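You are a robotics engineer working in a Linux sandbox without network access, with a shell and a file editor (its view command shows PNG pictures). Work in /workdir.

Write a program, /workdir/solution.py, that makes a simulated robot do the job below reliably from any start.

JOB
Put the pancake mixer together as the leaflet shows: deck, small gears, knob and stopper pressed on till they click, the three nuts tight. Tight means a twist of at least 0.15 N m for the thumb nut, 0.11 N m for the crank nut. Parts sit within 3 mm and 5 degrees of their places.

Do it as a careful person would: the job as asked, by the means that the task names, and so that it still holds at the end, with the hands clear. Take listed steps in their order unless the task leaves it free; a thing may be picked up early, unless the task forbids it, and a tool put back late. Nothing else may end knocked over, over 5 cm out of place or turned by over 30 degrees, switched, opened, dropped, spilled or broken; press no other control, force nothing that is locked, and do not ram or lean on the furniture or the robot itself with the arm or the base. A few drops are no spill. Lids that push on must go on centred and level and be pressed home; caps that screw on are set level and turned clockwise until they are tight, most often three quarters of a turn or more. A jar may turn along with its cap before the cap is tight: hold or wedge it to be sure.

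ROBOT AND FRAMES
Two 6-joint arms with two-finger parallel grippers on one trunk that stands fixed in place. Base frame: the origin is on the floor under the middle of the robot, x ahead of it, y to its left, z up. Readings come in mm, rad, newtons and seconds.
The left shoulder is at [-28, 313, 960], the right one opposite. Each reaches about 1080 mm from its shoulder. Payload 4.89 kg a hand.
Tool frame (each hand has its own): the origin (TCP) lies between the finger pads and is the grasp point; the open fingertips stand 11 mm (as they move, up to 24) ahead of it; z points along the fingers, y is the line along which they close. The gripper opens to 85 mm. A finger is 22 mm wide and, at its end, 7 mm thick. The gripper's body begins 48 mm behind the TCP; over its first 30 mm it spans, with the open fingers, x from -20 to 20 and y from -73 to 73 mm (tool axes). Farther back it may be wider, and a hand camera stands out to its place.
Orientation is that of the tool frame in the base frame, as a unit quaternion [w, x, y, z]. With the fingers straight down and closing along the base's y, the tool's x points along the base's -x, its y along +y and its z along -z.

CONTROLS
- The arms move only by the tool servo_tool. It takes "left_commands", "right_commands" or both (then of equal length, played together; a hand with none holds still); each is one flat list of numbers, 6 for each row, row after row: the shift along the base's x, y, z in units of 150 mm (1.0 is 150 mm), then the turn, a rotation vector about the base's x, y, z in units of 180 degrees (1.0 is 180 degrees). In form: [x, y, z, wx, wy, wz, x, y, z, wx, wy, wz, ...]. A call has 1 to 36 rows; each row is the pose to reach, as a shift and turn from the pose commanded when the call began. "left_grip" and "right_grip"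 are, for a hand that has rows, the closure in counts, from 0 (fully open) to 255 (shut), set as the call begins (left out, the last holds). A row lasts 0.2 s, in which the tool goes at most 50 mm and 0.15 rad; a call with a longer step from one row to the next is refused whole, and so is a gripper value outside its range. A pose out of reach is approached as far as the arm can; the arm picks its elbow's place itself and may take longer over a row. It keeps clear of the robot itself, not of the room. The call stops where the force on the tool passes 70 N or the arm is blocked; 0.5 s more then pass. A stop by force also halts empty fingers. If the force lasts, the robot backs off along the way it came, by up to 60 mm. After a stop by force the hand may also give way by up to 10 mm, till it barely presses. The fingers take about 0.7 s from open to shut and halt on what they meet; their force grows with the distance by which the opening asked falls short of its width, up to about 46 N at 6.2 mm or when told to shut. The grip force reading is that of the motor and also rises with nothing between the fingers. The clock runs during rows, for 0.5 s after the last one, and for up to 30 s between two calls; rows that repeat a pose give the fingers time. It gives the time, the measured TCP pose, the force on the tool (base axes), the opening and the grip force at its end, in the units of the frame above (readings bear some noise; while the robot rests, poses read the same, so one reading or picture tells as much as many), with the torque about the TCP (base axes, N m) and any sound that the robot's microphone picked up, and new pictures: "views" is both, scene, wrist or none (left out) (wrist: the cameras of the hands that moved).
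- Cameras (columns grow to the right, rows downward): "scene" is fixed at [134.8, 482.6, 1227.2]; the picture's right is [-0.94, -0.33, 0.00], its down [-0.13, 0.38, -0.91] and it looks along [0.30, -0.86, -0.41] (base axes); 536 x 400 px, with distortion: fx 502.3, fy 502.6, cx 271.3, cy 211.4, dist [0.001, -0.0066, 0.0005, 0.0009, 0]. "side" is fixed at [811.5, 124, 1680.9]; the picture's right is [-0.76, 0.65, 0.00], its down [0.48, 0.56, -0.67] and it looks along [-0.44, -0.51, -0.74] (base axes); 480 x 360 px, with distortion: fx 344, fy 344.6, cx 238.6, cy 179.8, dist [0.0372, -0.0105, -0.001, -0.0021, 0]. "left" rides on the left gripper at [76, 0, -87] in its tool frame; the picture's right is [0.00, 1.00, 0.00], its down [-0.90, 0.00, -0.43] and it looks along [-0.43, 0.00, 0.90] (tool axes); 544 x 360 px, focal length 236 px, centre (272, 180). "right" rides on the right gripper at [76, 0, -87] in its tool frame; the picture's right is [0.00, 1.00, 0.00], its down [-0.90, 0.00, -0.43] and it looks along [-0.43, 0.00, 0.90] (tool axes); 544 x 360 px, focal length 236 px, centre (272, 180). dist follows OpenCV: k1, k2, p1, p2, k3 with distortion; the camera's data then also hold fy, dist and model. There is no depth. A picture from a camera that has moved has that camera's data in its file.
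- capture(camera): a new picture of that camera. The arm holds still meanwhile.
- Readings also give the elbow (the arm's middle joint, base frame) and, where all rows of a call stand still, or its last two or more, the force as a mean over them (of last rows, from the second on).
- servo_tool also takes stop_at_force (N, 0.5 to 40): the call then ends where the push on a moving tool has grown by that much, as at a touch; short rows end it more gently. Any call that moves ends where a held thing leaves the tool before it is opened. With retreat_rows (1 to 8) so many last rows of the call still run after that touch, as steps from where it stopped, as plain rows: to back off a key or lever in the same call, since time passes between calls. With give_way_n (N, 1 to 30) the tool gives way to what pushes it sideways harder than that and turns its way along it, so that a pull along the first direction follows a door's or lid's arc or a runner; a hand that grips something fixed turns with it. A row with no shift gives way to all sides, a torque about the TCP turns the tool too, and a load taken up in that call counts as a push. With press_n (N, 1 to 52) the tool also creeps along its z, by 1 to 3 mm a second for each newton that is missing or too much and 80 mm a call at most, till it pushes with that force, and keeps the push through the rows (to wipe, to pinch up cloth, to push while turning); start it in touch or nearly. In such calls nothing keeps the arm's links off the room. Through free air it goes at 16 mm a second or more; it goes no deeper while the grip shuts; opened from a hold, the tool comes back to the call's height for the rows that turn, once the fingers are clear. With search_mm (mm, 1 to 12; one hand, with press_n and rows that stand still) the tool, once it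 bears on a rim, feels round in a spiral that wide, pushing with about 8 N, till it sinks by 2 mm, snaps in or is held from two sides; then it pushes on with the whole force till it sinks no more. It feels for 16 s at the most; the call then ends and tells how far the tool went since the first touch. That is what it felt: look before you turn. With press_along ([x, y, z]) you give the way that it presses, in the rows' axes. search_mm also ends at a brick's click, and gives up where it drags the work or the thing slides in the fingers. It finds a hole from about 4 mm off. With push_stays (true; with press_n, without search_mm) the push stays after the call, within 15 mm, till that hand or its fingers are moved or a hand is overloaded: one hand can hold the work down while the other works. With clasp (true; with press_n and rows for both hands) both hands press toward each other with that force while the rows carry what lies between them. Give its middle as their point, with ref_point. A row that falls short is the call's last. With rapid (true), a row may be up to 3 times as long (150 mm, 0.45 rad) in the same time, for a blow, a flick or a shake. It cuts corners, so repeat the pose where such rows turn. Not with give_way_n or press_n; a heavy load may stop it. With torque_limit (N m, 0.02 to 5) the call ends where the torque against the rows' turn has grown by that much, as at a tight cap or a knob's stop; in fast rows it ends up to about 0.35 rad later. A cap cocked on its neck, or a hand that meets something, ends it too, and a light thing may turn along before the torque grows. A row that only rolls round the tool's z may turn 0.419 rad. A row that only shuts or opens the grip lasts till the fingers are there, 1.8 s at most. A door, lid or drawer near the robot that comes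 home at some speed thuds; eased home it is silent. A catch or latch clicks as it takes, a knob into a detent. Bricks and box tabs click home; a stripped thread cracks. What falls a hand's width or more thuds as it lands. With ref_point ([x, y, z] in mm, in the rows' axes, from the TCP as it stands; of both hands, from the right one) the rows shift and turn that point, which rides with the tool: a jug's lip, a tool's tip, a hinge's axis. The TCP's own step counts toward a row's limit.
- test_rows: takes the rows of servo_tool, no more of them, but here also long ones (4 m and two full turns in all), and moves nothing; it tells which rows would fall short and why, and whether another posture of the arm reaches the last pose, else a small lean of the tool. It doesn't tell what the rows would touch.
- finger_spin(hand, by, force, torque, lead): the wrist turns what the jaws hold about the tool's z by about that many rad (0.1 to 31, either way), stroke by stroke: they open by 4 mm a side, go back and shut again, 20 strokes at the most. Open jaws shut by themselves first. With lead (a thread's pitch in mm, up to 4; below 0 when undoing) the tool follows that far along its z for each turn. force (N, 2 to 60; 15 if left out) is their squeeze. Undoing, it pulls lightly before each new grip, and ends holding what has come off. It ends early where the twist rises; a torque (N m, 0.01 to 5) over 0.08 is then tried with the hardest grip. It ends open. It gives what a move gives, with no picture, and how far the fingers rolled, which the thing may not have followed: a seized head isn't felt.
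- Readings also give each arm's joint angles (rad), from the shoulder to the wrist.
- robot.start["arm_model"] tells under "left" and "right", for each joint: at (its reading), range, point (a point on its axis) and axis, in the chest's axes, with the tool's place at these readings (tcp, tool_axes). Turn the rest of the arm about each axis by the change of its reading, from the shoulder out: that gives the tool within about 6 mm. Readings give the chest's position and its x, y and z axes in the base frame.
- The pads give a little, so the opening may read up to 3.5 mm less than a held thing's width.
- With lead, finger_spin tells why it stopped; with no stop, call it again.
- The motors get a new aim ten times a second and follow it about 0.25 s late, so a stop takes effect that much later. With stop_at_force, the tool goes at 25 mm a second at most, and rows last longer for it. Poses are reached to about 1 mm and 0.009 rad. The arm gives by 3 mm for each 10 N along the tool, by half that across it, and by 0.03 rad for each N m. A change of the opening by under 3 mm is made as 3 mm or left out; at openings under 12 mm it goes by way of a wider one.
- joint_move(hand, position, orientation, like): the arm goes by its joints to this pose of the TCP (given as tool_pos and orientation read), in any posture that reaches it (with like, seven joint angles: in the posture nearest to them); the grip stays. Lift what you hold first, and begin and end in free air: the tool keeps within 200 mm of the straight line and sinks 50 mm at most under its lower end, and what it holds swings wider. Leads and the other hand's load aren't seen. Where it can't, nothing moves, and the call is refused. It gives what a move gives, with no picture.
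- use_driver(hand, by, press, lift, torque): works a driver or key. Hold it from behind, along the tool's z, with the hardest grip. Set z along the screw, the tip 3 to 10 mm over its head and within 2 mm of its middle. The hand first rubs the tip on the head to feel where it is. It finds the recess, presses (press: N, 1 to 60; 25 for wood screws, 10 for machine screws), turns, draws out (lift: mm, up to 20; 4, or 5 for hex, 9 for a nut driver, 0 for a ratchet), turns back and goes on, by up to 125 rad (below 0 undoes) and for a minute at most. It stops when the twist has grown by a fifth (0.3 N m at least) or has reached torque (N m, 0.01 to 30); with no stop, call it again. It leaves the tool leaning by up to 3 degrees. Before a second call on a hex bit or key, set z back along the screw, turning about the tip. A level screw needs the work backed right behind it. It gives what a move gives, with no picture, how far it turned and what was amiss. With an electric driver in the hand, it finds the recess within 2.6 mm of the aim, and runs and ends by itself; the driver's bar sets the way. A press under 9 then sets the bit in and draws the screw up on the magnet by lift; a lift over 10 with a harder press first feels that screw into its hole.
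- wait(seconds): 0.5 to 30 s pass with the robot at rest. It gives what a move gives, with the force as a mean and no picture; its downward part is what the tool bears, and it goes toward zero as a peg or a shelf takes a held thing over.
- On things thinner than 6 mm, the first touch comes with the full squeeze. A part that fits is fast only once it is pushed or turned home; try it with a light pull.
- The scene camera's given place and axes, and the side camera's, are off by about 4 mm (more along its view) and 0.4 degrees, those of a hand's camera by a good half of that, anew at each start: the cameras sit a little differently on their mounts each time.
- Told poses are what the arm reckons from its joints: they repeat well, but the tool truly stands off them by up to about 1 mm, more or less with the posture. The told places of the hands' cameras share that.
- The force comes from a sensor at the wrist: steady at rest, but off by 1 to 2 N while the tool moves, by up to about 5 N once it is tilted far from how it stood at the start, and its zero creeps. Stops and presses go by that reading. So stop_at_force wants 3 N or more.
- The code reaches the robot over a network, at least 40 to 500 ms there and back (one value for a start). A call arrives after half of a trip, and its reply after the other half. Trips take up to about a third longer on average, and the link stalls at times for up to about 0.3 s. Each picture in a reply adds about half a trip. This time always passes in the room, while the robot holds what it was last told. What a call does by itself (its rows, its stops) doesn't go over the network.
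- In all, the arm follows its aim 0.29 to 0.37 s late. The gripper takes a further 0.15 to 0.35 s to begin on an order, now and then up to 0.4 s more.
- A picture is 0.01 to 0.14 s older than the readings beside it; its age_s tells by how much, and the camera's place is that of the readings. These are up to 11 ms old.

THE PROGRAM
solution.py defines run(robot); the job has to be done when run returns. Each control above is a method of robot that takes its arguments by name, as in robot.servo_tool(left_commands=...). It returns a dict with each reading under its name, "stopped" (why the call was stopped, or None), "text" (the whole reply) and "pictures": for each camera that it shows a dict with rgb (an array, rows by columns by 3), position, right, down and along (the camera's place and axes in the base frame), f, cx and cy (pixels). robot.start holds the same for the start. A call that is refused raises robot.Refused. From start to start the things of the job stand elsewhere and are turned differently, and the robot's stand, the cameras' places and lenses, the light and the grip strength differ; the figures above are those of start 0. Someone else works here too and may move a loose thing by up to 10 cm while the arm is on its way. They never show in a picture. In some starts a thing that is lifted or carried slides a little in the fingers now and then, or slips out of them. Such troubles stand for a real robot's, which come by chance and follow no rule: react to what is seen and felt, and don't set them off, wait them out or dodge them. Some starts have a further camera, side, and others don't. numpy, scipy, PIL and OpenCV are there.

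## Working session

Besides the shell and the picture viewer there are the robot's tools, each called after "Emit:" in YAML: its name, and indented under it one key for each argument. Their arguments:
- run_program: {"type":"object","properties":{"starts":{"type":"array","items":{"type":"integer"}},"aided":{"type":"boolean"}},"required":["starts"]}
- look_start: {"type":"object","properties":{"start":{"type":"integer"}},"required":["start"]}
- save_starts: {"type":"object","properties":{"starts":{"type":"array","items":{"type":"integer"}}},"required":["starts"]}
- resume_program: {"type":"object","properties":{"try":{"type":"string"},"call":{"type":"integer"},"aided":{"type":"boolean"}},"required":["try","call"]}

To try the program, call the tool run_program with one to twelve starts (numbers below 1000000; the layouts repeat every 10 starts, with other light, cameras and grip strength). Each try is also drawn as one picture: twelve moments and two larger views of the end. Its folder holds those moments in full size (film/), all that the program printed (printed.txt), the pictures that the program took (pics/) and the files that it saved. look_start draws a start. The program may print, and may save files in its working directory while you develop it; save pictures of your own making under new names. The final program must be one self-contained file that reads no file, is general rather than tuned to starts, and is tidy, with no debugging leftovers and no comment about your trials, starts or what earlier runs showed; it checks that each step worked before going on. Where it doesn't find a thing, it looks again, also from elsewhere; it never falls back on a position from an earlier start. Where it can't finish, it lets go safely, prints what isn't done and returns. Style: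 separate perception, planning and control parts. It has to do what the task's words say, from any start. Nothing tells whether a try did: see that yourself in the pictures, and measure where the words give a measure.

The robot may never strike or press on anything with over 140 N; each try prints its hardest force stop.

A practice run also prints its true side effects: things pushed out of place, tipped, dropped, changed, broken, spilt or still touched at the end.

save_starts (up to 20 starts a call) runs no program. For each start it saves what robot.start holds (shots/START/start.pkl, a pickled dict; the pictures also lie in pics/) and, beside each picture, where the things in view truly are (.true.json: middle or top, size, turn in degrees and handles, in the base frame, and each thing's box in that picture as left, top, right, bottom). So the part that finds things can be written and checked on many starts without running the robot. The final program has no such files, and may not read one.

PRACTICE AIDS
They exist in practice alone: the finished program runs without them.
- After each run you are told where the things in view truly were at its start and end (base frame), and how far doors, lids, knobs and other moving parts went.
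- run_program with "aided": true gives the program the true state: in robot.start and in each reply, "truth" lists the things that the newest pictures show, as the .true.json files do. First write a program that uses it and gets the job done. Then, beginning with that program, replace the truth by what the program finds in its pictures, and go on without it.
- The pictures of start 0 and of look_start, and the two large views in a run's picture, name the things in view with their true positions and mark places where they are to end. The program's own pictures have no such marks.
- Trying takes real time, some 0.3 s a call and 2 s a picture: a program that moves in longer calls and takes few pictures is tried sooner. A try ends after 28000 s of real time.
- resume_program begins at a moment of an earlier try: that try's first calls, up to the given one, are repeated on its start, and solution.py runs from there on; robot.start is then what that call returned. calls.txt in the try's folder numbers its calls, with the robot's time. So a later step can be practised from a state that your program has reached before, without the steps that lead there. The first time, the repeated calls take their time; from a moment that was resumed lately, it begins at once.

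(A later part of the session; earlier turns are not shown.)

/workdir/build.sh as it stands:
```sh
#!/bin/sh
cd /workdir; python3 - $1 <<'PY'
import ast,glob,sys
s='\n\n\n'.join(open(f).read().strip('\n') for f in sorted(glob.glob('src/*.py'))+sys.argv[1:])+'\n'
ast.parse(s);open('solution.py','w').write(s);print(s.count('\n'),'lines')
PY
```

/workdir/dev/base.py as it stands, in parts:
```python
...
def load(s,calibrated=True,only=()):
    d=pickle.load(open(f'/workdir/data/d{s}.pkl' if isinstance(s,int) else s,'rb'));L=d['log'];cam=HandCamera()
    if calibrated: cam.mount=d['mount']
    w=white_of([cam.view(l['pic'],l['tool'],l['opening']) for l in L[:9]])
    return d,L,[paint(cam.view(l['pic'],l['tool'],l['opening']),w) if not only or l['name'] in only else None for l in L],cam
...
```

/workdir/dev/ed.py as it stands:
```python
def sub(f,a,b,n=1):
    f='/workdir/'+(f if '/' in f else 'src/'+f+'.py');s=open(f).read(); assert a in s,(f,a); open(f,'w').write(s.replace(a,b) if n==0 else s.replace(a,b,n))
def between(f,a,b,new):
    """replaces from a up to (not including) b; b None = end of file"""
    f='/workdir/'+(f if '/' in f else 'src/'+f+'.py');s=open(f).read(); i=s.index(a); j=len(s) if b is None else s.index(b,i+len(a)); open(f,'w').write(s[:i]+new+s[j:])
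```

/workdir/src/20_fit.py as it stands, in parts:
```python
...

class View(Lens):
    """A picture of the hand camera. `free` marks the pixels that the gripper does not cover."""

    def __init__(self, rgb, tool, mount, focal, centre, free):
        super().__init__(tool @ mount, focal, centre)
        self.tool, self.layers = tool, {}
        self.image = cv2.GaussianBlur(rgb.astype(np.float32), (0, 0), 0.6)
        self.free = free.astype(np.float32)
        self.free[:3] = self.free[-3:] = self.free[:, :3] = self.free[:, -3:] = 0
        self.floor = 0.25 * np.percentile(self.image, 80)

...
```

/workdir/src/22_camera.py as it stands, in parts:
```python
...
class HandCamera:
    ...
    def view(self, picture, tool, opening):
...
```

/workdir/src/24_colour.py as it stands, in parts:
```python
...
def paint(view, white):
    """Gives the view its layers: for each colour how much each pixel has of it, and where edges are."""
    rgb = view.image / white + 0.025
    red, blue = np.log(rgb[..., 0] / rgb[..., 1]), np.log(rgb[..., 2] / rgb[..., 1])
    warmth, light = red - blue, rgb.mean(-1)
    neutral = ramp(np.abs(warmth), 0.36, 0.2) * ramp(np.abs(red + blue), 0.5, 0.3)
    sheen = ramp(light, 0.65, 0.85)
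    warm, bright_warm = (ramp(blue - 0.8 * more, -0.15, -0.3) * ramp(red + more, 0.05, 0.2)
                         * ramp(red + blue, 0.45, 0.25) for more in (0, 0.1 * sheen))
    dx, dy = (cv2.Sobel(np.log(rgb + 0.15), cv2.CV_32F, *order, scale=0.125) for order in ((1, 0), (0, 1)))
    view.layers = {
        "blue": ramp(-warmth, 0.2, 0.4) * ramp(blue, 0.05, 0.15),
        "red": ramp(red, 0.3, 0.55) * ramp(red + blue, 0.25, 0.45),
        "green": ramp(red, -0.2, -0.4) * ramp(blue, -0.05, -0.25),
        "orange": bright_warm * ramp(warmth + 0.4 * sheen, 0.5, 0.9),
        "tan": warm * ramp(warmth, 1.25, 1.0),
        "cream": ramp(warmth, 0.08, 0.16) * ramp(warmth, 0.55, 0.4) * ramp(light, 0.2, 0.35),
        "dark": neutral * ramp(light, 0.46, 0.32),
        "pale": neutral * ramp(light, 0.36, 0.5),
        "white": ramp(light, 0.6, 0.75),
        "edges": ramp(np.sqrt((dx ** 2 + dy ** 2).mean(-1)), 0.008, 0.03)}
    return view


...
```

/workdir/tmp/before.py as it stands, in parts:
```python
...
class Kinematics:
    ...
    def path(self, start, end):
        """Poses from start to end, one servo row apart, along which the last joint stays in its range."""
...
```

Emit:
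run_program:
  starts: [112,113,114,115,116,117,118,119,120,121]

```text
start 112: the program ran to its end; ended at 2022 s after 757 calls; force stops 0; side effects: none; picture: runs/026_start112/film.png
truly, at the start (base frame, mm): mixer bowl middle [528.0, -470.0, 792.0], turned -166.0 degrees; wire beater middle [672.0, -833.0, 756.0], turned -89.0 degrees; wire beater middle [551.0, -955.0, 756.0], turned -5.0 degrees; large gear wheel middle [363.0, -284.0, 769.0], turned 55.0 degrees; gear cover middle [402.0, -732.0, 767.0], turned -86.0 degrees; crank arm middle [442.0, -920.0, 758.0], turned 2.0 degrees; gear deck middle [560.0, -136.0, 785.0], turned -93.0 degrees; small gear middle [447.0, -262.0, 755.0], turned -92.0 degrees; small gear middle [382.0, -83.0, 751.0], turned -96.0 degrees; thumb nut middle [605.0, -737.0, 757.0], turned -92.0 degrees; thumb nut middle [472.0, -736.0, 757.0], turned 62.0 degrees; crank nut middle [545.0, -718.0, 757.0], turned 41.0 degrees; crank knob middle [503.0, -639.0, 764.0], turned -57.0 degrees; filler stopper middle [512.0, -262.0, 760.0], turned -4.0 degrees; plastic board middle [483.0, -767.0, 762.0], turned -86.0 degrees; plastic board middle [512.0, -155.0, 744.0], turned -96.0 degrees
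truly, at the end (base frame, mm): mixer bowl middle [528.0, -470.0, 792.0], turned -168.0 degrees; wire beater middle [506.0, -506.0, 815.0], turned -80.0 degrees; wire beater middle [551.0, -435.0, 815.0], turned -112.0 degrees; large gear wheel middle [528.0, -470.0, 875.0], turned 36.0 degrees; gear cover middle [528.0, -471.0, 868.0], turned -123.0 degrees; crank arm middle [550.0, -484.0, 902.0], turned -33.0 degrees; gear deck middle [528.0, -470.0, 874.0], turned -123.0 degrees; small gear middle [506.0, -506.0, 864.0], turned 162.0 degrees; small gear middle [551.0, -435.0, 864.0], turned 162.0 degrees; thumb nut middle [566.0, -411.0, 883.0], turned -124.0 degrees; thumb nut middle [490.0, -529.0, 883.0], turned 73.0 degrees; crank nut middle [528.0, -470.0, 909.0], turned 25.0 degrees; crank knob middle [575.0, -501.0, 914.0], turned -30.0 degrees; filler stopper middle [478.0, -438.0, 855.0], turned -22.0 degrees; leaflet middle [803.0, -498.0, 873.0], turned -96.0 degrees; plastic board middle [483.0, -767.0, 762.0], turned -86.0 degrees
The deck is in place.
The stopper is in place.
The beater is in place.
The beater is in place.
The small gear is in place.
The small gear is in place.
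The large gear is in place.
The cover is in place.
The thumb nut is in place.
The thumb nut is in place.
The crank arm is in place.
The crank nut is in place.
The knob is in place.
The mixer is put together.

start 113: the simulator could not run this start; take another

start 114: the program did not end by itself; ended at 102 s after 51 calls; force stops 0; side effects: none; picture: runs/026_start114/film.png
truly, at the start (base frame, mm): mixer bowl middle [532.0, -438.0, 792.0], turned -102.0 degrees; wire beater middle [680.0, -705.0, 793.0], turned -67.0 degrees; wire beater middle [417.0, -835.0, 802.0], turned 58.0 degrees; large gear wheel middle [517.0, -278.0, 774.0], turned 159.0 degrees; gear cover middle [436.0, -701.0, 767.0], turned -173.0 degrees; crank arm middle [639.0, -767.0, 763.0], turned 167.0 degrees; gear deck middle [667.0, -78.0, 783.0], turned -102.0 degrees; small gear middle [424.0, -7.0, 751.0], turned 59.0 degrees; small gear middle [522.0, -175.0, 755.0], turned -121.0 degrees; thumb nut middle [560.0, -681.0, 757.0], turned 139.0 degrees; thumb nut middle [561.0, -576.0, 751.0], turned -3.0 degrees; crank nut middle [487.0, -863.0, 753.0], turned 77.0 degrees; crank knob middle [688.0, -861.0, 752.0], turned 93.0 degrees; filler stopper middle [630.0, -229.0, 760.0], turned -7.0 degrees; plastic board middle [539.0, -149.0, 744.0], turned -98.0 degrees; plastic board middle [539.0, -720.0, 762.0], turned -90.0 degrees
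truly, at the end (base frame, mm): mixer bowl middle [532.0, -438.0, 792.0], turned -102.0 degrees; wire beater middle [680.0, -705.0, 793.0], turned -67.0 degrees; wire beater middle [417.0, -835.0, 802.0], turned 58.0 degrees; large gear wheel middle [517.0, -278.0, 774.0], turned 159.0 degrees; gear cover middle [436.0, -701.0, 767.0], turned -173.0 degrees; crank arm middle [639.0, -767.0, 763.0], turned 167.0 degrees; gear deck middle [667.0, -78.0, 783.0], turned -102.0 degrees; small gear middle [424.0, -7.0, 751.0], turned 59.0 degrees; small gear middle [522.0, -175.0, 755.0], turned -121.0 degrees; thumb nut middle [560.0, -681.0, 757.0], turned 139.0 degrees; thumb nut middle [561.0, -576.0, 751.0], turned -3.0 degrees; crank nut middle [487.0, -863.0, 753.0], turned 77.0 degrees; crank knob middle [688.0, -861.0, 752.0], turned 93.0 degrees; filler stopper middle [630.0, -229.0, 760.0], turned -7.0 degrees; plastic board middle [539.0, -720.0, 762.0], turned -90.0 degrees

start 115: the simulator could not run this start; take another

start 116: the simulator could not run this start; take another

start 117: the program ran to its end; ended at 1696 s after 681 calls; force stops 0; side effects: none; picture: runs/026_start117/film.png
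truly, at the start (base frame, mm): mixer bowl middle [412.0, -462.0, 792.0], turned 132.0 degrees; wire beater middle [482.0, -644.0, 802.0], turned 128.0 degrees; wire beater middle [565.0, -703.0, 802.0], turned 91.0 degrees; large gear wheel middle [315.0, -261.0, 774.0], turned -102.0 degrees; gear cover middle [375.0, -731.0, 767.0], turned -86.0 degrees; crank arm middle [477.0, -815.0, 763.0], turned -86.0 degrees; gear deck middle [499.0, -80.0, 785.0], turned 31.0 degrees; small gear middle [309.0, -192.0, 751.0], turned 0.0 degrees; small gear middle [421.0, -274.0, 755.0], turned 72.0 degrees; thumb nut middle [555.0, -799.0, 757.0], turned -133.0 degrees; thumb nut middle [436.0, -892.0, 757.0], turned -51.0 degrees; crank nut middle [338.0, -912.0, 754.0], turned -8.0 degrees; crank knob middle [462.0, -715.0, 764.0], turned 102.0 degrees; filler stopper middle [526.0, -270.0, 760.0], turned 162.0 degrees; plastic board middle [444.0, -166.0, 744.0], turned -93.0 degrees; plastic board middle [456.0, -766.0, 762.0], turned -86.0 degrees
truly, at the end (base frame, mm): mixer bowl middle [411.0, -460.0, 792.0], turned 132.0 degrees; wire beater middle [432.0, -496.0, 815.0], turned 142.0 degrees; wire beater middle [390.0, -423.0, 815.0], turned 106.0 degrees; large gear wheel middle [411.0, -460.0, 875.0], turned -137.0 degrees; gear cover middle [411.0, -460.0, 868.0], turned -60.0 degrees; crank arm middle [433.0, -448.0, 902.0], turned 30.0 degrees; gear deck middle [411.0, -460.0, 874.0], turned -60.0 degrees; small gear middle [390.0, -423.0, 864.0], turned -91.0 degrees; small gear middle [432.0, -496.0, 864.0], turned 0.0 degrees; thumb nut middle [446.0, -521.0, 883.0], turned -107.0 degrees; thumb nut middle [377.0, -399.0, 883.0], turned -21.0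 degrees; crank nut middle [411.0, -460.0, 909.0], turned 150.0 degrees; crank knob middle [459.0, -433.0, 914.0], turned 131.0 degrees; filler stopper middle [359.0, -490.0, 855.0], turned 132.0 degrees; leaflet middle [732.0, -493.0, 873.0], turned -81.0 degrees; plastic board middle [444.0, -166.0, 744.0], turned -93.0 degrees
The deck is in place.
The stopper is in place.
The beater is in place.
The beater is in place.
The small gear is in place.
The small gear is in place.
The large gear is in place.
The cover is in place.
The thumb nut is in place.
The thumb nut is in place.
The crank arm is in place.
The crank nut is in place.
The knob is in place.
The mixer is put together.

start 118: the program ran to its end; ended at 1696 s after 638 calls; force stops 0; side effects: none; picture: runs/026_start118/film.png
truly, at the start (base frame, mm): mixer bowl middle [484.0, -484.0, 792.0], turned 97.0 degrees; wire beater middle [599.0, -692.0, 802.0], turned -97.0 degrees; wire beater middle [489.0, -844.0, 802.0], turned -86.0 degrees; large gear wheel middle [424.0, -290.0, 774.0], turned 160.0 degrees; gear cover middle [425.0, -733.0, 767.0], turned -97.0 degrees; crank arm middle [511.0, -913.0, 763.0], turned 167.0 degrees; gear deck middle [532.0, -111.0, 785.0], turned -159.0 degrees; small gear middle [496.0, -280.0, 755.0], turned 100.0 degrees; small gear middle [335.0, -142.0, 746.0], turned 38.0 degrees; thumb nut middle [512.0, -771.0, 757.0], turned 26.0 degrees; thumb nut middle [594.0, -895.0, 757.0], turned -169.0 degrees; crank nut middle [366.0, -891.0, 757.0], turned -163.0 degrees; crank knob middle [544.0, -822.0, 764.0], turned 25.0 degrees; filler stopper middle [593.0, -342.0, 756.0], turned -177.0 degrees; plastic board middle [483.0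, -191.0, 744.0], turned -93.0 degrees; plastic board middle [498.0, -781.0, 762.0], turned -97.0 degrees
truly, at the end (base frame, mm): mixer bowl middle [485.0, -485.0, 792.0], turned 95.0 degrees; wire beater middle [467.0, -448.0, 815.0], turned -86.0 degrees; wire beater middle [503.0, -523.0, 815.0], turned -60.0 degrees; large gear wheel middle [486.0, -485.0, 875.0], turned 122.0 degrees; gear cover middle [485.0, -485.0, 868.0], turned -64.0 degrees; crank arm middle [462.0, -497.0, 902.0], turned -153.0 degrees; gear deck middle [485.0, -485.0, 874.0], turned 116.0 degrees; small gear middle [467.0, -448.0, 864.0], turned 71.0 degrees; small gear middle [503.0, -523.0, 864.0], turned -64.0 degrees; thumb nut middle [454.0, -422.0, 883.0], turned 15.0 degrees; thumb nut middle [516.0, -548.0, 883.0], turned -177.0 degrees; crank nut middle [485.0, -485.0, 909.0], turned -41.0 degrees; crank knob middle [436.0, -511.0, 914.0], turned 41.0 degrees; filler stopper middle [539.0, -459.0, 855.0], turned -93.0 degrees; plastic board middle [498.0, -781.0, 762.0], turned -97.0 degrees; leaflet middle [800.0, -448.0, 873.0], turned -86.0 degrees
The deck is in place.
The stopper is in place.
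The beater is in place.
The beater is in place.
The small gear is in place.
The small gear is in place.
The large gear is in place.
The cover is in place.
The thumb nut is in place.
The thumb nut is in place.
The crank arm is in place.
The crank nut is in place.
The knob is in place.
The mixer is put together.

start 119: the program ran to its end; ended at 1832 s after 717 calls; force stops 0; side effects: none; picture: runs/026_start119/film.png
truly, at the start (base frame, mm): mixer bowl middle [726.0, -105.0, 792.0], turned -31.0 degrees; wire beater middle [948.0, -408.0, 802.0], turned -79.0 degrees; wire beater middle [995.0, -173.0, 793.0], turned 85.0 degrees; large gear wheel middle [704.0, 119.0, 769.0], turned 154.0 degrees; gear cover middle [813.0, -320.0, 767.0], turned 108.0 degrees; crank arm middle [1076.0, -327.0, 763.0], turned 124.0 degrees; gear deck middle [484.0, 211.0, 785.0], turned -149.0 degrees; small gear middle [348.0, 84.0, 751.0], turned -114.0 degrees; small gear middle [601.0, 16.0, 755.0], turned -124.0 degrees; thumb nut middle [937.0, -482.0, 757.0], turned -117.0 degrees; thumb nut middle [969.0, -287.0, 757.0], turned -14.0 degrees; crank nut middle [1017.0, -393.0, 757.0], turned -40.0 degrees; crank knob middle [901.0, -441.0, 764.0], turned 19.0 degrees; filler stopper middle [496.0, 16.0, 760.0], turned -166.0 degrees; plastic board middle [523.0, 98.0, 744.0], turned -45.0 degrees; leaflet middle [894.0, 136.0, 873.0], turned -46.0 degrees
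truly, at the end (base frame, mm): mixer bowl middle [726.0, -105.0, 792.0], turned -34.0 degrees; wire beater middle [766.0, -118.0, 815.0], turned -51.0 degrees; wire beater middle [686.0, -91.0, 815.0], turned 81.0 degrees; large gear wheel middle [726.0, -104.0, 875.0], turned 129.0 degrees; gear cover middle [726.0, -105.0, 868.0], turned 161.0 degrees; crank arm middle [718.0, -129.0, 902.0], turned -108.0 degrees; gear deck middle [726.0, -105.0, 874.0], turned 161.0 degrees; small gear middle [766.0, -118.0, 864.0], turned -154.0 degrees; small gear middle [686.0, -91.0, 864.0], turned 176.0 degrees; thumb nut middle [793.0, -127.0, 883.0], turned -120.0 degrees; thumb nut middle [660.0, -82.0, 883.0], turned -67.0 degrees; crank nut middle [726.0, -105.0, 909.0], turned 33.0 degrees; crank knob middle [709.0, -158.0, 914.0], turned 46.0 degrees; filler stopper middle [745.0, -48.0, 855.0], turned 175.0 degrees; plastic board middle [926.0, -305.0, 762.0], turned -45.0 degrees; leaflet middle [894.0, 136.0, 873.0], turned -46.0 degrees
The deck is in place.
The stopper is in place.
The beater is in place.
The beater is in place.
The small gear is in place.
The small gear is in place.
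The large gear is in place.
The cover is in place.
The thumb nut is in place.
The thumb nut is in place.
The crank arm is in place.
The crank nut is in place.
The knob is in place.
The mixer is put together.

start 120: the simulator could not run this start; take another

start 121: the simulator could not run this start; take another
```

```bash
cd /workdir && python3 - <<'EOF'
import sys;sys.path.insert(0,'dev')
from ed import *
sub('20_fit','class View(Lens):','''class Layers:
    """Named images with values from 0 to 1, kept as bytes to save memory."""

    def __init__(self, **layers):
        self.stored = {}
        for name, layer in layers.items():
            self[name] = layer

    def __setitem__(self, name, layer):
        self.stored[name] = np.uint8(255 * np.clip(layer, 0, 1) + 0.5)

    def __getitem__(self, name):
        return self.stored[name].astype(np.float32) / np.float32(255)


class View(Lens):''')
sub('20_fit','self.tool, self.layers = tool, {}','self.tool, self.layers = tool, Layers()')
import re
f='/workdir/src/24_colour.py';s=open(f).read()
i=s.index('    view.layers = {');j=s.index('    return view',i)
b=re.sub(r'"(\w+)": ',r'\1=',s[i:j]).replace('view.layers = {','view.layers = Layers(').replace('0.03)}','0.03))')
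open(f,'w').write(s[:i]+b+s[j:]);print(b)
EOF
grep -n "\.layers" src/*.py | cut -c1-150; ./build.sh; (cd dev; timeout 500 python3 t29.py 023_start104)
```

```text
    view.layers = Layers(
        blue=ramp(-warmth, 0.2, 0.4) * ramp(blue, 0.05, 0.15),
        red=ramp(red, 0.3, 0.55) * ramp(red + blue, 0.25, 0.45),
        green=ramp(red, -0.2, -0.4) * ramp(blue, -0.05, -0.25),
        orange=bright_warm * ramp(warmth + 0.4 * sheen, 0.5, 0.9),
        tan=warm * ramp(warmth, 1.25, 1.0),
        cream=ramp(warmth, 0.08, 0.16) * ramp(warmth, 0.55, 0.4) * ramp(light, 0.2, 0.35),
        dark=neutral * ramp(light, 0.46, 0.32),
        pale=neutral * ramp(light, 0.36, 0.5),
        white=ramp(light, 0.6, 0.75),
        edges=ramp(np.sqrt((dx ** 2 + dy ** 2).mean(-1)), 0.008, 0.03))

src/20_fit.py:58:        self.tool, self.layers = tool, Layers()
src/24_colour.py:32:    view.layers = Layers(
src/26_room.py:24:    blue = sheet.mean(views, [view.layers["blue"] for view in views], 9)
src/26_room.py:38:    cream = sheet.mean(views, [view.layers["cream"] for view in views], 70)
src/26_room.py:60:    reds = [cv2.GaussianBlur(view.layers["red"], (0, 0), 6) - cv2.GaussianBlur(view.layers["red"], (0, 0), 20)
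src/26_room.py:105:        top = np.uint8(self.table.mean(views, [np.maximum(v.layers["white"], v.layers["blue"]) for v in views]) > 0.5)
src/26_room.py:113:        view.layers["room"] = 1 - self.table.as_seen(view, self.top)
src/26_room.py:114:        view.layers["leaflet"] = self.leaflet.as_seen(view, np.ones(self.leaflet.size[::-1]))
src/28_recognise.py:32:    layer = view.layers[kind.colour]
src/28_recognise.py:41:            busy = cv2.morphologyEx(view.layers["edges"] * (1 - rims), cv2.MORPH_CLOSE, np.ones((7, 7)))
src/28_recognise.py:43:    doubt = np.max([covered_by(rivals, view)] + [view.layers[name] for name in BACKDROPS.get(kind.colour, ())], axis=0)
2485 lines
import peak 82 MB now 82
log peak 213 MB now 205
24 views peak 300 MB now 299
cover [([435.7, -700.3, 766.9], 1.251)] peak 331 MB now 301
large gear [([516.2, -277.6, 773.7], 1.106)] peak 334 MB now 301
crank arm [([638.3, -767.1, 754.7], 1.197)] peak 334 MB now 301
beater [([680.1, -705.3, 832.0], 1.087)] peak 344 MB now 301
beater [([415.9, -834.8, 840.7], 1.139)] peak 344 MB now 301
knob [([685.6, -861.9, 751.2], 1.161)] peak 344 MB now 301
stopper [([628.9, -229.1, 760.2], 1.19)] peak 344 MB now 301
small gear [([424.4, -6.8, 749.9], 0.952)] peak 344 MB now 301
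small gear [([521.4, -175.6, 754.8], 0.968)] peak 346 MB now 302
thumb nut [([559.7, -680.6, 756.7], 0.982)] peak 350 MB now 302
thumb nut [([560.9, -576.4, 750.5], 1.02)] peak 351 MB now 302
crank nut [([484.4, -861.5, 752.3], 0.846)] peak 351 MB now 302
freed peak 351 MB now 302
grasps peak 351 MB now 334
transfer peak 351 MB now 344
transfer peak 351 MB now 345
```

```bash
cd /workdir && rm -rf keep/src_027; cp -r src keep/src_027; cp solution.py keep/solution_027.py; md5sum solution.py; grep -n '.\{121,\}' solution.py
```

```text
b3f274c4159d9ad2ab52177aba746395  solution.py
```

Emit:
run_program:
  starts: [123,124,125,126,130]

```text
start 123: the program ran to its end; ended at 1916 s after 719 calls; force stops 0; side effects: none; picture: runs/027_start123/film.png
truly, at the start (base frame, mm): mixer bowl middle [577.0, -442.0, 792.0], turned -2.0 degrees; wire beater middle [579.0, -620.0, 802.0], turned -90.0 degrees; wire beater middle [677.0, -820.0, 756.0], turned 102.0 degrees; large gear wheel middle [394.0, -295.0, 765.0], turned -24.0 degrees; gear cover middle [363.0, -632.0, 764.0], turned -90.0 degrees; crank arm middle [490.0, -862.0, 762.0], turned 77.0 degrees; gear deck middle [522.0, -3.0, 784.0], turned -15.0 degrees; small gear middle [370.0, -8.0, 755.0], turned 81.0 degrees; small gear middle [377.0, -191.0, 755.0], turned 78.0 degrees; thumb nut middle [436.0, -636.0, 757.0], turned -9.0 degrees; thumb nut middle [445.0, -728.0, 757.0], turned -123.0 degrees; crank nut middle [503.0, -697.0, 757.0], turned 65.0 degrees; crank knob middle [635.0, -721.0, 753.0], turned -104.0 degrees; filler stopper middle [446.0, -136.0, 760.0], turned 25.0 degrees; plastic board middle [489.0, -720.0, 762.0], turned -90.0 degrees; leaflet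 middle [794.0, -442.0, 873.0], turned -88.0 degrees
truly, at the end (base frame, mm): mixer bowl middle [576.0, -445.0, 792.0], turned -4.0 degrees; wire beater middle [593.0, -482.0, 815.0], turned -95.0 degrees; wire beater middle [558.0, -406.0, 815.0], turned 63.0 degrees; large gear wheel middle [575.0, -444.0, 875.0], turned -37.0 degrees; gear cover middle [575.0, -444.0, 868.0], turned -65.0 degrees; crank arm middle [598.0, -433.0, 902.0], turned 26.0 degrees; gear deck middle [576.0, -445.0, 874.0], turned -65.0 degrees; small gear middle [558.0, -406.0, 864.0], turned -5.0 degrees; small gear middle [593.0, -482.0, 864.0], turned 25.0 degrees; thumb nut middle [605.0, -508.0, 883.0], turned 13.0 degrees; thumb nut middle [546.0, -381.0, 883.0], turned -113.0 degrees; crank nut middle [576.0, -445.0, 909.0], turned 125.0 degrees; crank knob middle [625.0, -420.0, 914.0], turned -158.0 degrees; filler stopper middle [521.0, -470.0, 855.0], turned -10.0 degrees; leaflet middle [794.0, -442.0, 873.0], turned -88.0 degrees; plastic board middle [471.0, -143.0, 744.0], turned -96.0 degrees
The deck is in place.
The stopper is in place.
The beater is in place.
The beater is in place.
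The small gear is in place.
The small gear is in place.
The large gear is in place.
The cover is in place.
The thumb nut is in place.
The thumb nut is in place.
The crank arm is in place.
The crank nut is in place.
The knob is in place.
The mixer is put together.

start 124: the program ran to its end; ended at 2032 s after 734 calls; force stops 0; side effects: none; picture: runs/027_start124/film.png
truly, at the start (base frame, mm): mixer bowl middle [532.0, -439.0, 792.0], turned -102.0 degrees; wire beater middle [680.0, -705.0, 793.0], turned -67.0 degrees; wire beater middle [417.0, -835.0, 802.0], turned 58.0 degrees; large gear wheel middle [517.0, -278.0, 774.0], turned 159.0 degrees; gear cover middle [436.0, -701.0, 767.0], turned -173.0 degrees; crank arm middle [639.0, -767.0, 763.0], turned 167.0 degrees; gear deck middle [667.0, -78.0, 783.0], turned -102.0 degrees; small gear middle [424.0, -8.0, 751.0], turned 59.0 degrees; small gear middle [522.0, -176.0, 755.0], turned -121.0 degrees; thumb nut middle [560.0, -681.0, 757.0], turned 139.0 degrees; thumb nut middle [560.0, -576.0, 751.0], turned -3.0 degrees; crank nut middle [487.0, -863.0, 753.0], turned 77.0 degrees; crank knob middle [688.0, -862.0, 752.0], turned 93.0 degrees; filler stopper middle [630.0, -230.0, 760.0], turned -7.0 degrees; plastic board middle [539.0, -150.0, 744.0], turned -98.0 degrees
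truly, at the end (base frame, mm): mixer bowl middle [531.0, -437.0, 792.0], turned -105.0 degrees; wire beater middle [509.0, -473.0, 815.0], turned -10.0 degrees; wire beater middle [554.0, -403.0, 815.0], turned 148.0 degrees; large gear wheel middle [531.0, -437.0, 875.0], turned 169.0 degrees; gear cover middle [531.0, -437.0, 868.0], turned -123.0 degrees; crank arm middle [554.0, -451.0, 902.0], turned -31.0 degrees; gear deck middle [531.0, -437.0, 874.0], turned -123.0 degrees; small gear middle [554.0, -403.0, 864.0], turned 87.0 degrees; small gear middle [509.0, -473.0, 864.0], turned 132.0 degrees; thumb nut middle [569.0, -379.0, 883.0], turned 166.0 degrees; thumb nut middle [493.0, -496.0, 883.0], turned -8.0 degrees; crank nut middle [531.0, -437.0, 909.0], turned 149.0 degrees; crank knob middle [580.0, -466.0, 914.0], turned 99.0 degrees; filler stopper middle [481.0, -405.0, 855.0], turned -24.0 degrees; leaflet middle [851.0, -466.0, 873.0], turned -80.0 degrees; plastic board middle [539.0, -720.0, 762.0], turned -90.0 degrees
The deck is in place.
The stopper is in place.
The beater is in place.
The beater is in place.
The small gear is in place.
The small gear is in place.
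The large gear is in place.
The cover is in place.
The thumb nut is in place.
The thumb nut is in place.
The crank arm is in place.
The crank nut is in place.
The knob is in place.
The mixer is put together.

start 125: the program ran to its end; ended at 1642 s after 708 calls; force stops 0; side effects: none; picture: runs/027_start125/film.png
truly, at the start (base frame, mm): mixer bowl middle [609.0, -483.0, 792.0], turned 163.0 degrees; wire beater middle [819.0, -699.0, 756.0], turned 120.0 degrees; wire beater middle [662.0, -756.0, 802.0], turned 154.0 degrees; large gear wheel middle [516.0, -309.0, 769.0], turned 162.0 degrees; gear cover middle [566.0, -755.0, 767.0], turned -83.0 degrees; crank arm middle [620.0, -883.0, 763.0], turned 160.0 degrees; gear deck middle [774.0, -99.0, 783.0], turned 174.0 degrees; small gear middle [552.0, -94.0, 755.0], turned -88.0 degrees; small gear middle [521.0, -171.0, 751.0], turned -37.0 degrees; thumb nut middle [623.0, -676.0, 757.0], turned 82.0 degrees; thumb nut middle [759.0, -883.0, 757.0], turned 56.0 degrees; crank nut middle [530.0, -913.0, 753.0], turned 27.0 degrees; crank knob middle [718.0, -806.0, 764.0], turned -6.0 degrees; filler stopper middle [522.0, -230.0, 756.0], turned 50.0 degrees; plastic board middle [654.0, -190.0, 744.0], turned -88.0 degrees
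truly, at the end (base frame, mm): mixer bowl middle [608.0, -481.0, 792.0], turned 161.0 degrees; wire beater middle [629.0, -517.0, 815.0], turned -103.0 degrees; wire beater middle [586.0, -445.0, 815.0], turned 170.0 degrees; large gear wheel middle [608.0, -481.0, 875.0], turned 139.0 degrees; gear cover middle [608.0, -480.0, 868.0], turned -59.0 degrees; crank arm middle [586.0, -494.0, 902.0], turned -150.0 degrees; gear deck middle [608.0, -481.0, 874.0], turned 121.0 degrees; small gear middle [629.0, -517.0, 864.0], turned -149.0 degrees; small gear middle [586.0, -445.0, 864.0], turned -104.0 degrees; thumb nut middle [572.0, -421.0, 883.0], turned 77.0 degrees; thumb nut middle [644.0, -541.0, 883.0], turned 61.0 degrees; crank nut middle [608.0, -481.0, 909.0], turned 42.0 degrees; crank knob middle [560.0, -509.0, 914.0], turned 24.0 degrees; filler stopper middle [659.0, -450.0, 855.0], turned 27.0 degrees; plastic board middle [649.0, -786.0, 762.0], turned -83.0 degrees; leaflet middle [927.0, -445.0, 873.0], turned -97.0 degrees
The deck is in place.
The stopper is in place.
The beater is in place.
The beater is in place.
The small gear is in place.
The small gear is in place.
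The large gear is in place.
The cover is in place.
The thumb nut is in place.
The thumb nut is in place.
The crank arm is in place.
The crank nut is in place.
The knob is in place.
The mixer is put together.

start 126: the program ran to its end; ended at 1890 s after 830 calls; force stops 0; side effects: none; picture: runs/027_start126/film.png
truly, at the start (base frame, mm): mixer bowl middle [402.0, -555.0, 792.0], turned -174.0 degrees; wire beater middle [463.0, -951.0, 802.0], turned -75.0 degrees; wire beater middle [629.0, -778.0, 756.0], turned 97.0 degrees; large gear wheel middle [359.0, -350.0, 774.0], turned -89.0 degrees; gear cover middle [358.0, -754.0, 767.0], turned 95.0 degrees; crank arm middle [457.0, -870.0, 763.0], turned -90.0 degrees; gear deck middle [501.0, -250.0, 785.0], turned 171.0 degrees; small gear middle [312.0, -117.0, 751.0], turned -17.0 degrees; small gear middle [453.0, -401.0, 751.0], turned -179.0 degrees; thumb nut middle [518.0, -838.0, 757.0], turned 179.0 degrees; thumb nut middle [574.0, -896.0, 750.0], turned 62.0 degrees; crank nut middle [307.0, -926.0, 753.0], turned 26.0 degrees; crank knob middle [461.0, -790.0, 764.0], turned -145.0 degrees; filler stopper middle [326.0, -265.0, 760.0], turned 135.0 degrees; plastic board middle [441.0, -253.0, 744.0], turned -89.0 degrees; tea chest middle [851.0, -169.0, 769.0], turned -76.0 degrees
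truly, at the end (base frame, mm): mixer bowl middle [401.0, -555.0, 792.0], turned -176.0 degrees; wire beater middle [418.0, -594.0, 815.0], turned -66.0 degrees; wire beater middle [384.0, -517.0, 815.0], turned 14.0 degrees; large gear wheel middle [401.0, -555.0, 875.0], turned -131.0 degrees; gear cover middle [401.0, -555.0, 868.0], turned 114.0 degrees; crank arm middle [378.0, -566.0, 902.0], turned -156.0 degrees; gear deck middle [401.0, -555.0, 874.0], turned 114.0 degrees; small gear middle [384.0, -517.0, 864.0], turned -66.0 degrees; thumb nut middle [373.0, -491.0, 883.0], turned -161.0 degrees; thumb nut middle [429.0, -620.0, 883.0], turned 12.0 degrees; crank nut middle [401.0, -555.0, 909.0], turned -136.0 degrees; crank knob middle [350.0, -578.0, 914.0], turned -136.0 degrees; filler stopper middle [456.0, -531.0, 855.0], turned 99.0 degrees; plastic board middle [439.0, -820.0, 762.0], turned -90.0 degrees; leaflet middle [727.0, -531.0, 873.0], turned -94.0 degrees; plastic board middle [441.0, -253.0, 744.0], turned -89.0 degrees
The deck is in place.
The stopper is in place.
The beater is in place.
The beater is in place.
The small gear is in place.
The small gear is in place.
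Trying again: the large gear has slipped out of the fingers.
The large gear is in place.
Trying again: the cover has slid in the fingers.
The cover is in place.
The thumb nut is in place.
The thumb nut is in place.
The crank arm is in place.
The crank nut is in place.
The knob is in place.
The mixer is put together.

start 130: the program ran to its end; ended at 1718 s after 746 calls; force stops 0; side effects: none; picture: runs/027_start130/film.png
truly, at the start (base frame, mm): mixer bowl middle [429.0, -407.0, 792.0], turned -101.0 degrees; wire beater middle [624.0, -718.0, 756.0], turned -82.0 degrees; wire beater middle [344.0, -844.0, 802.0], turned -84.0 degrees; large gear wheel middle [544.0, -244.0, 774.0], turned 21.0 degrees; gear cover middle [346.0, -622.0, 767.0], turned -135.0 degrees; crank arm middle [507.0, -861.0, 762.0], turned -92.0 degrees; gear deck middle [528.0, -71.0, 785.0], turned 63.0 degrees; small gear middle [342.0, -14.0, 755.0], turned -117.0 degrees; small gear middle [355.0, -129.0, 755.0], turned 115.0 degrees; thumb nut middle [417.0, -756.0, 757.0], turned 124.0 degrees; thumb nut middle [401.0, -820.0, 757.0], turned -27.0 degrees; crank nut middle [462.0, -591.0, 757.0], turned 17.0 degrees; crank knob middle [481.0, -749.0, 764.0], turned 135.0 degrees; filler stopper middle [461.0, -257.0, 760.0], turned -154.0 degrees; plastic board middle [438.0, -147.0, 744.0], turned -94.0 degrees; tea chest middle [848.0, -49.0, 769.0], turned -73.0 degrees
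truly, at the end (base frame, mm): mixer bowl middle [427.0, -406.0, 792.0], turned -155.0 degrees; wire beater middle [469.0, -402.0, 815.0], turned 77.0 degrees; wire beater middle [386.0, -411.0, 815.0], turned -33.0 degrees; large gear wheel middle [428.0, -406.0, 875.0], turned -27.0 degrees; gear cover middle [428.0, -406.0, 868.0], turned -174.0 degrees; crank arm middle [425.0, -380.0, 902.0], turned 95.0 degrees; gear deck middle [427.0, -406.0, 874.0], turned 6.0 degrees; small gear middle [386.0, -411.0, 864.0], turned -175.0 degrees; small gear middle [469.0, -402.0, 864.0], turned -54.0 degrees; thumb nut middle [497.0, -399.0, 883.0], turned 83.0 degrees; thumb nut middle [358.0, -413.0, 883.0], turned -69.0 degrees; crank nut middle [427.0, -406.0, 909.0], turned -22.0 degrees; crank knob middle [422.0, -351.0, 914.0], turned 172.0 degrees; filler stopper middle [433.0, -466.0, 855.0], turned 152.0 degrees; plastic board middle [438.0, -147.0, 744.0], turned -94.0 degrees; leaflet middle [700.0, -456.0, 873.0], turned -91.0 degrees
The deck is in place.
The stopper is in place.
Trying again: the beater is no longer where it was seen.
The beater is in place.
The beater is in place.
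The small gear is in place.
The small gear is in place.
The large gear is in place.
The cover is in place.
The thumb nut is in place.
The thumb nut is in place.
The crank arm is in place.
The crank nut is in place.
The knob is in place.
The mixer is put together.
```

```bash
cd /workdir; python3 - <<'EOF'
import json,glob,numpy as np,cv2
def near(run,c,lo,hi):
    out=[]
    for f in sorted(glob.glob(f'runs/{run}/pics/*_right.json')):
        d=json.load(open(f));n=int(f.split('/')[-1][:3]);p=np.array(d['position']);a=np.array(d['along'])
        hit=p+a*(870-p[2])/a[2]
        if lo<=n<=hi and np.linalg.norm(hit[:2]-c)<130 and p[2]>1000 and a[2]<-0.85: out.append((n,f))
    return out
def sheet(items,name,cols=5):
    ims=[]
    for n,f in items:
        im=cv2.imread(f.replace('.json','.png'))[10:300,110:430];cv2.putText(im,str(n),(5,22),0,0.7,(0,255,255),2);ims.append(im)
    ims+=[0*ims[0]]*(-len(ims)%cols);cv2.imwrite(name,np.vstack([np.hstack(ims[i:i+cols]) for i in range(0,len(ims),cols)]))
a=near('027_start126',(401,-555),330,560);print([n for n,_ in a]);sheet(a[:15],'tmp/a.png')
b=near('027_start130',(428,-406),410,900);print([n for n,_ in b]);sheet(b[:20],'tmp/b.png')
EOF
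```

```text
[331, 333, 373, 385, 387, 409, 417, 420, 436, 438, 448, 452, 469, 471, 482, 484, 501, 503, 513, 516, 532, 534]
[414, 416, 426, 428, 445, 447, 508, 527, 529, 588, 592, 653, 655, 665, 667, 684, 686, 744, 749, 751, 753, 760, 768, 770, 789, 791, 802, 804]
```

View /workdir/tmp/a.png

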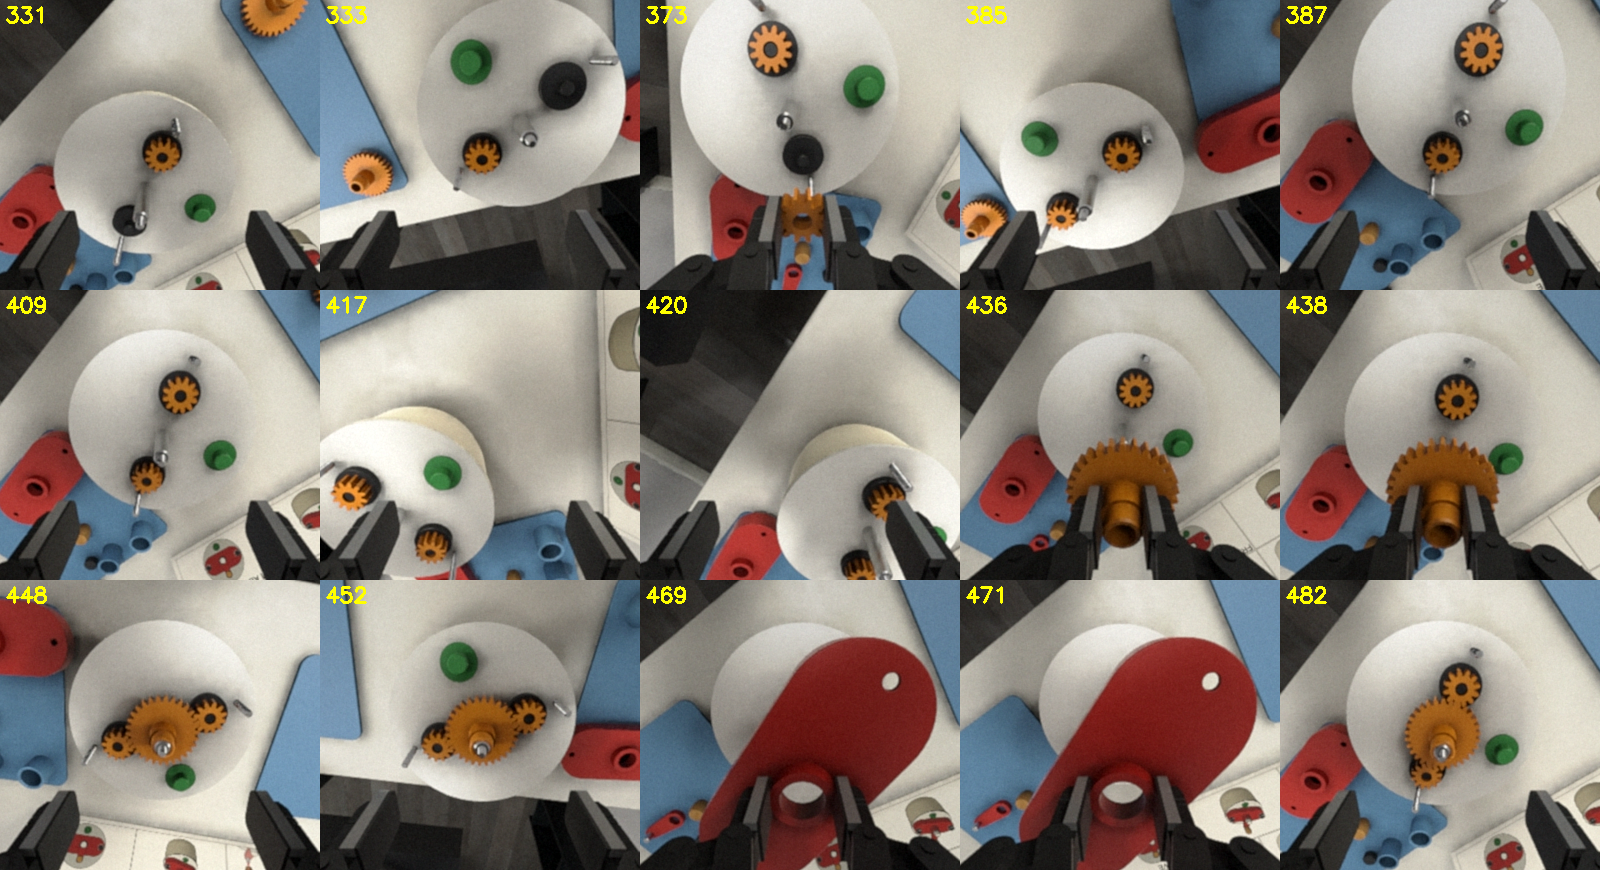

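View /workdir/tmp/b.png

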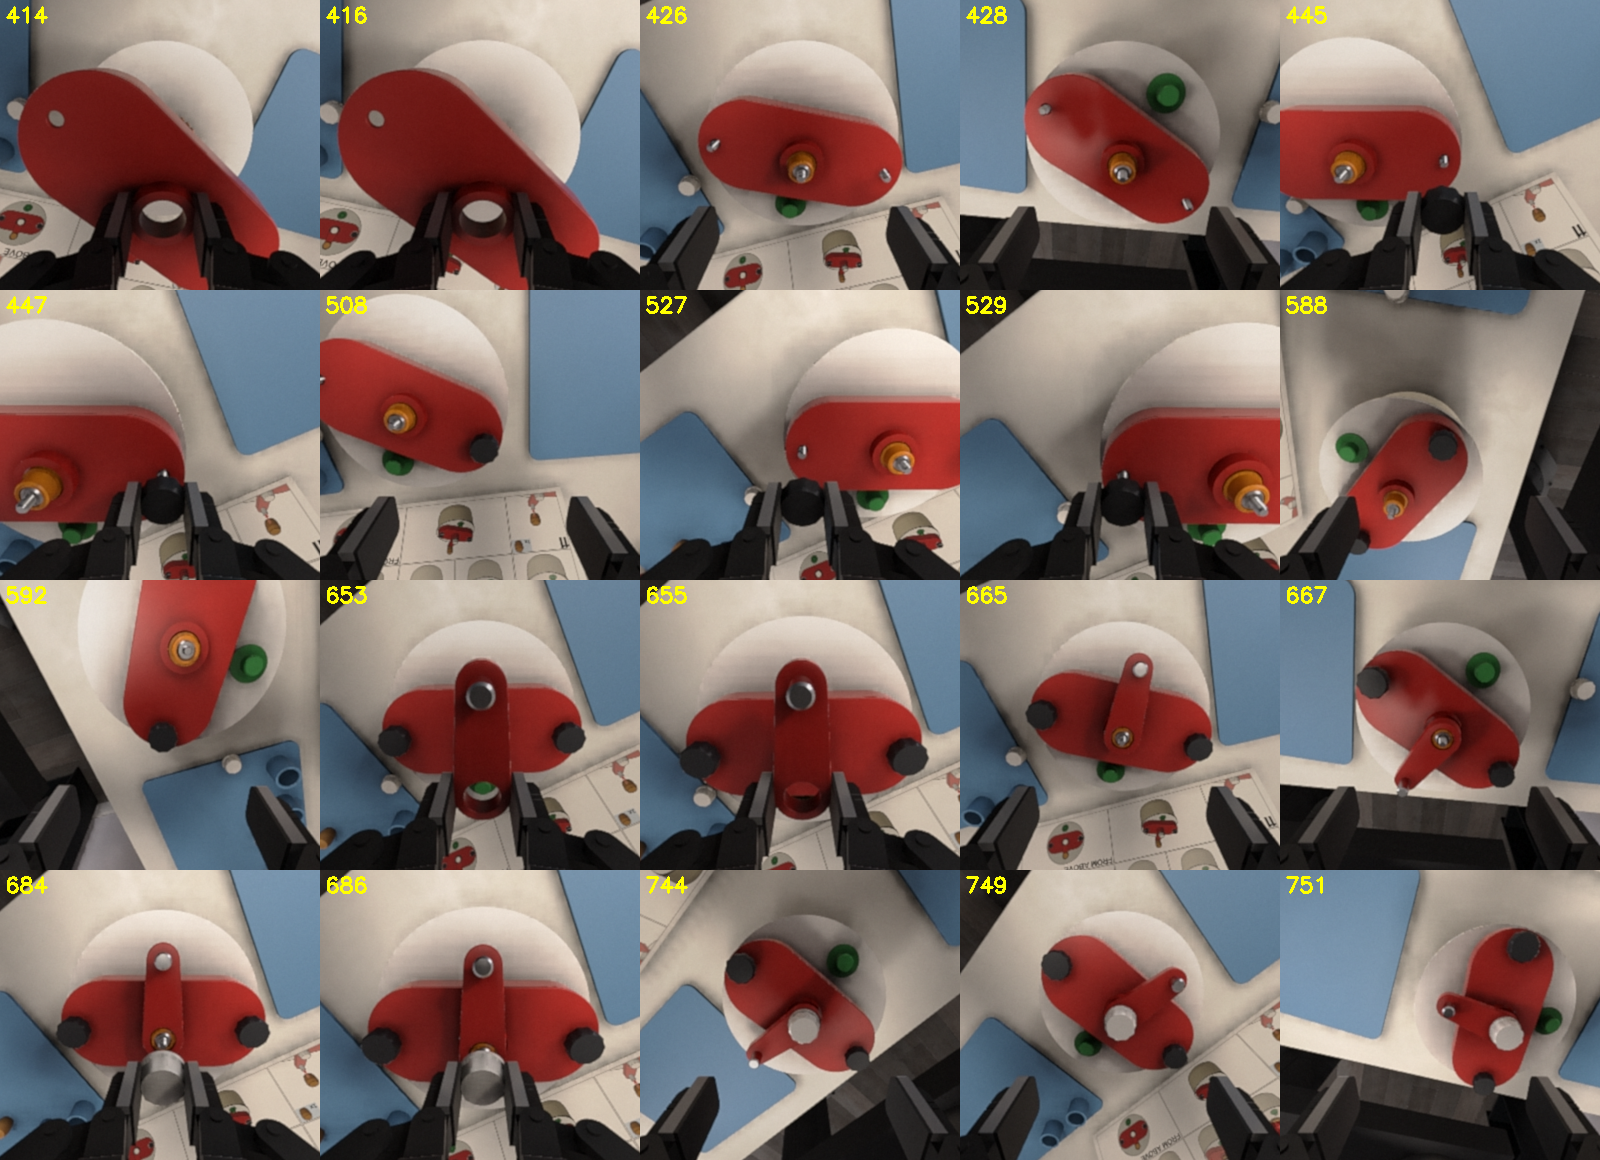

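```bash
cd /workdir && md5sum solution.py keep/solution_027.py && wc -l solution.py && ls && ls src dev | head -80 && free -m
```

```text
b3f274c4159d9ad2ab52177aba746395  solution.py
b3f274c4159d9ad2ab52177aba746395  keep/solution_027.py
2485 solution.py
build.sh
data
dev
dump.py
geo.py
keep
pics
runs
shots
solution.py
src
start0
tmp
dev:
base.py
cal.py
cal2.py
dims.py
e1.py
e2.py
e3.py
e4.py
e5.py
e6.py
e7.py
e8.py
e9.py
ed.py
h0.py
lib0.py
old_parts.py
rl.py
st.py
t1.py
t10.py
t11.py
t12.py
t13.py
t14.py
t15.py
t16.py
t17.py
t2.py
t20.py
t21.py
t22.py
t23.py
t24.py
t25.py
t26.py
t27.py
t28.py
t29.py
t3.py
t4.py
t5.py
t6.py
t7.py
t8.py
t9.py
teeth.py
trace.py
view.py
x_trunk.py

src:
00_head.py
10_shapes.py
12_gripper.py
15_parts.py
17_steps.py
20_fit.py
22_camera.py
24_colour.py
26_room.py
28_recognise.py
40_kin.py
42_scene.py
44_grasp.py
60_arm.py
62_eyes.py
64_hand.py
70_job.py
               total        used        free      shared  buff/cache   available
Mem:            3987         414        3537          13         286        3572
Swap:              0           0           0
```

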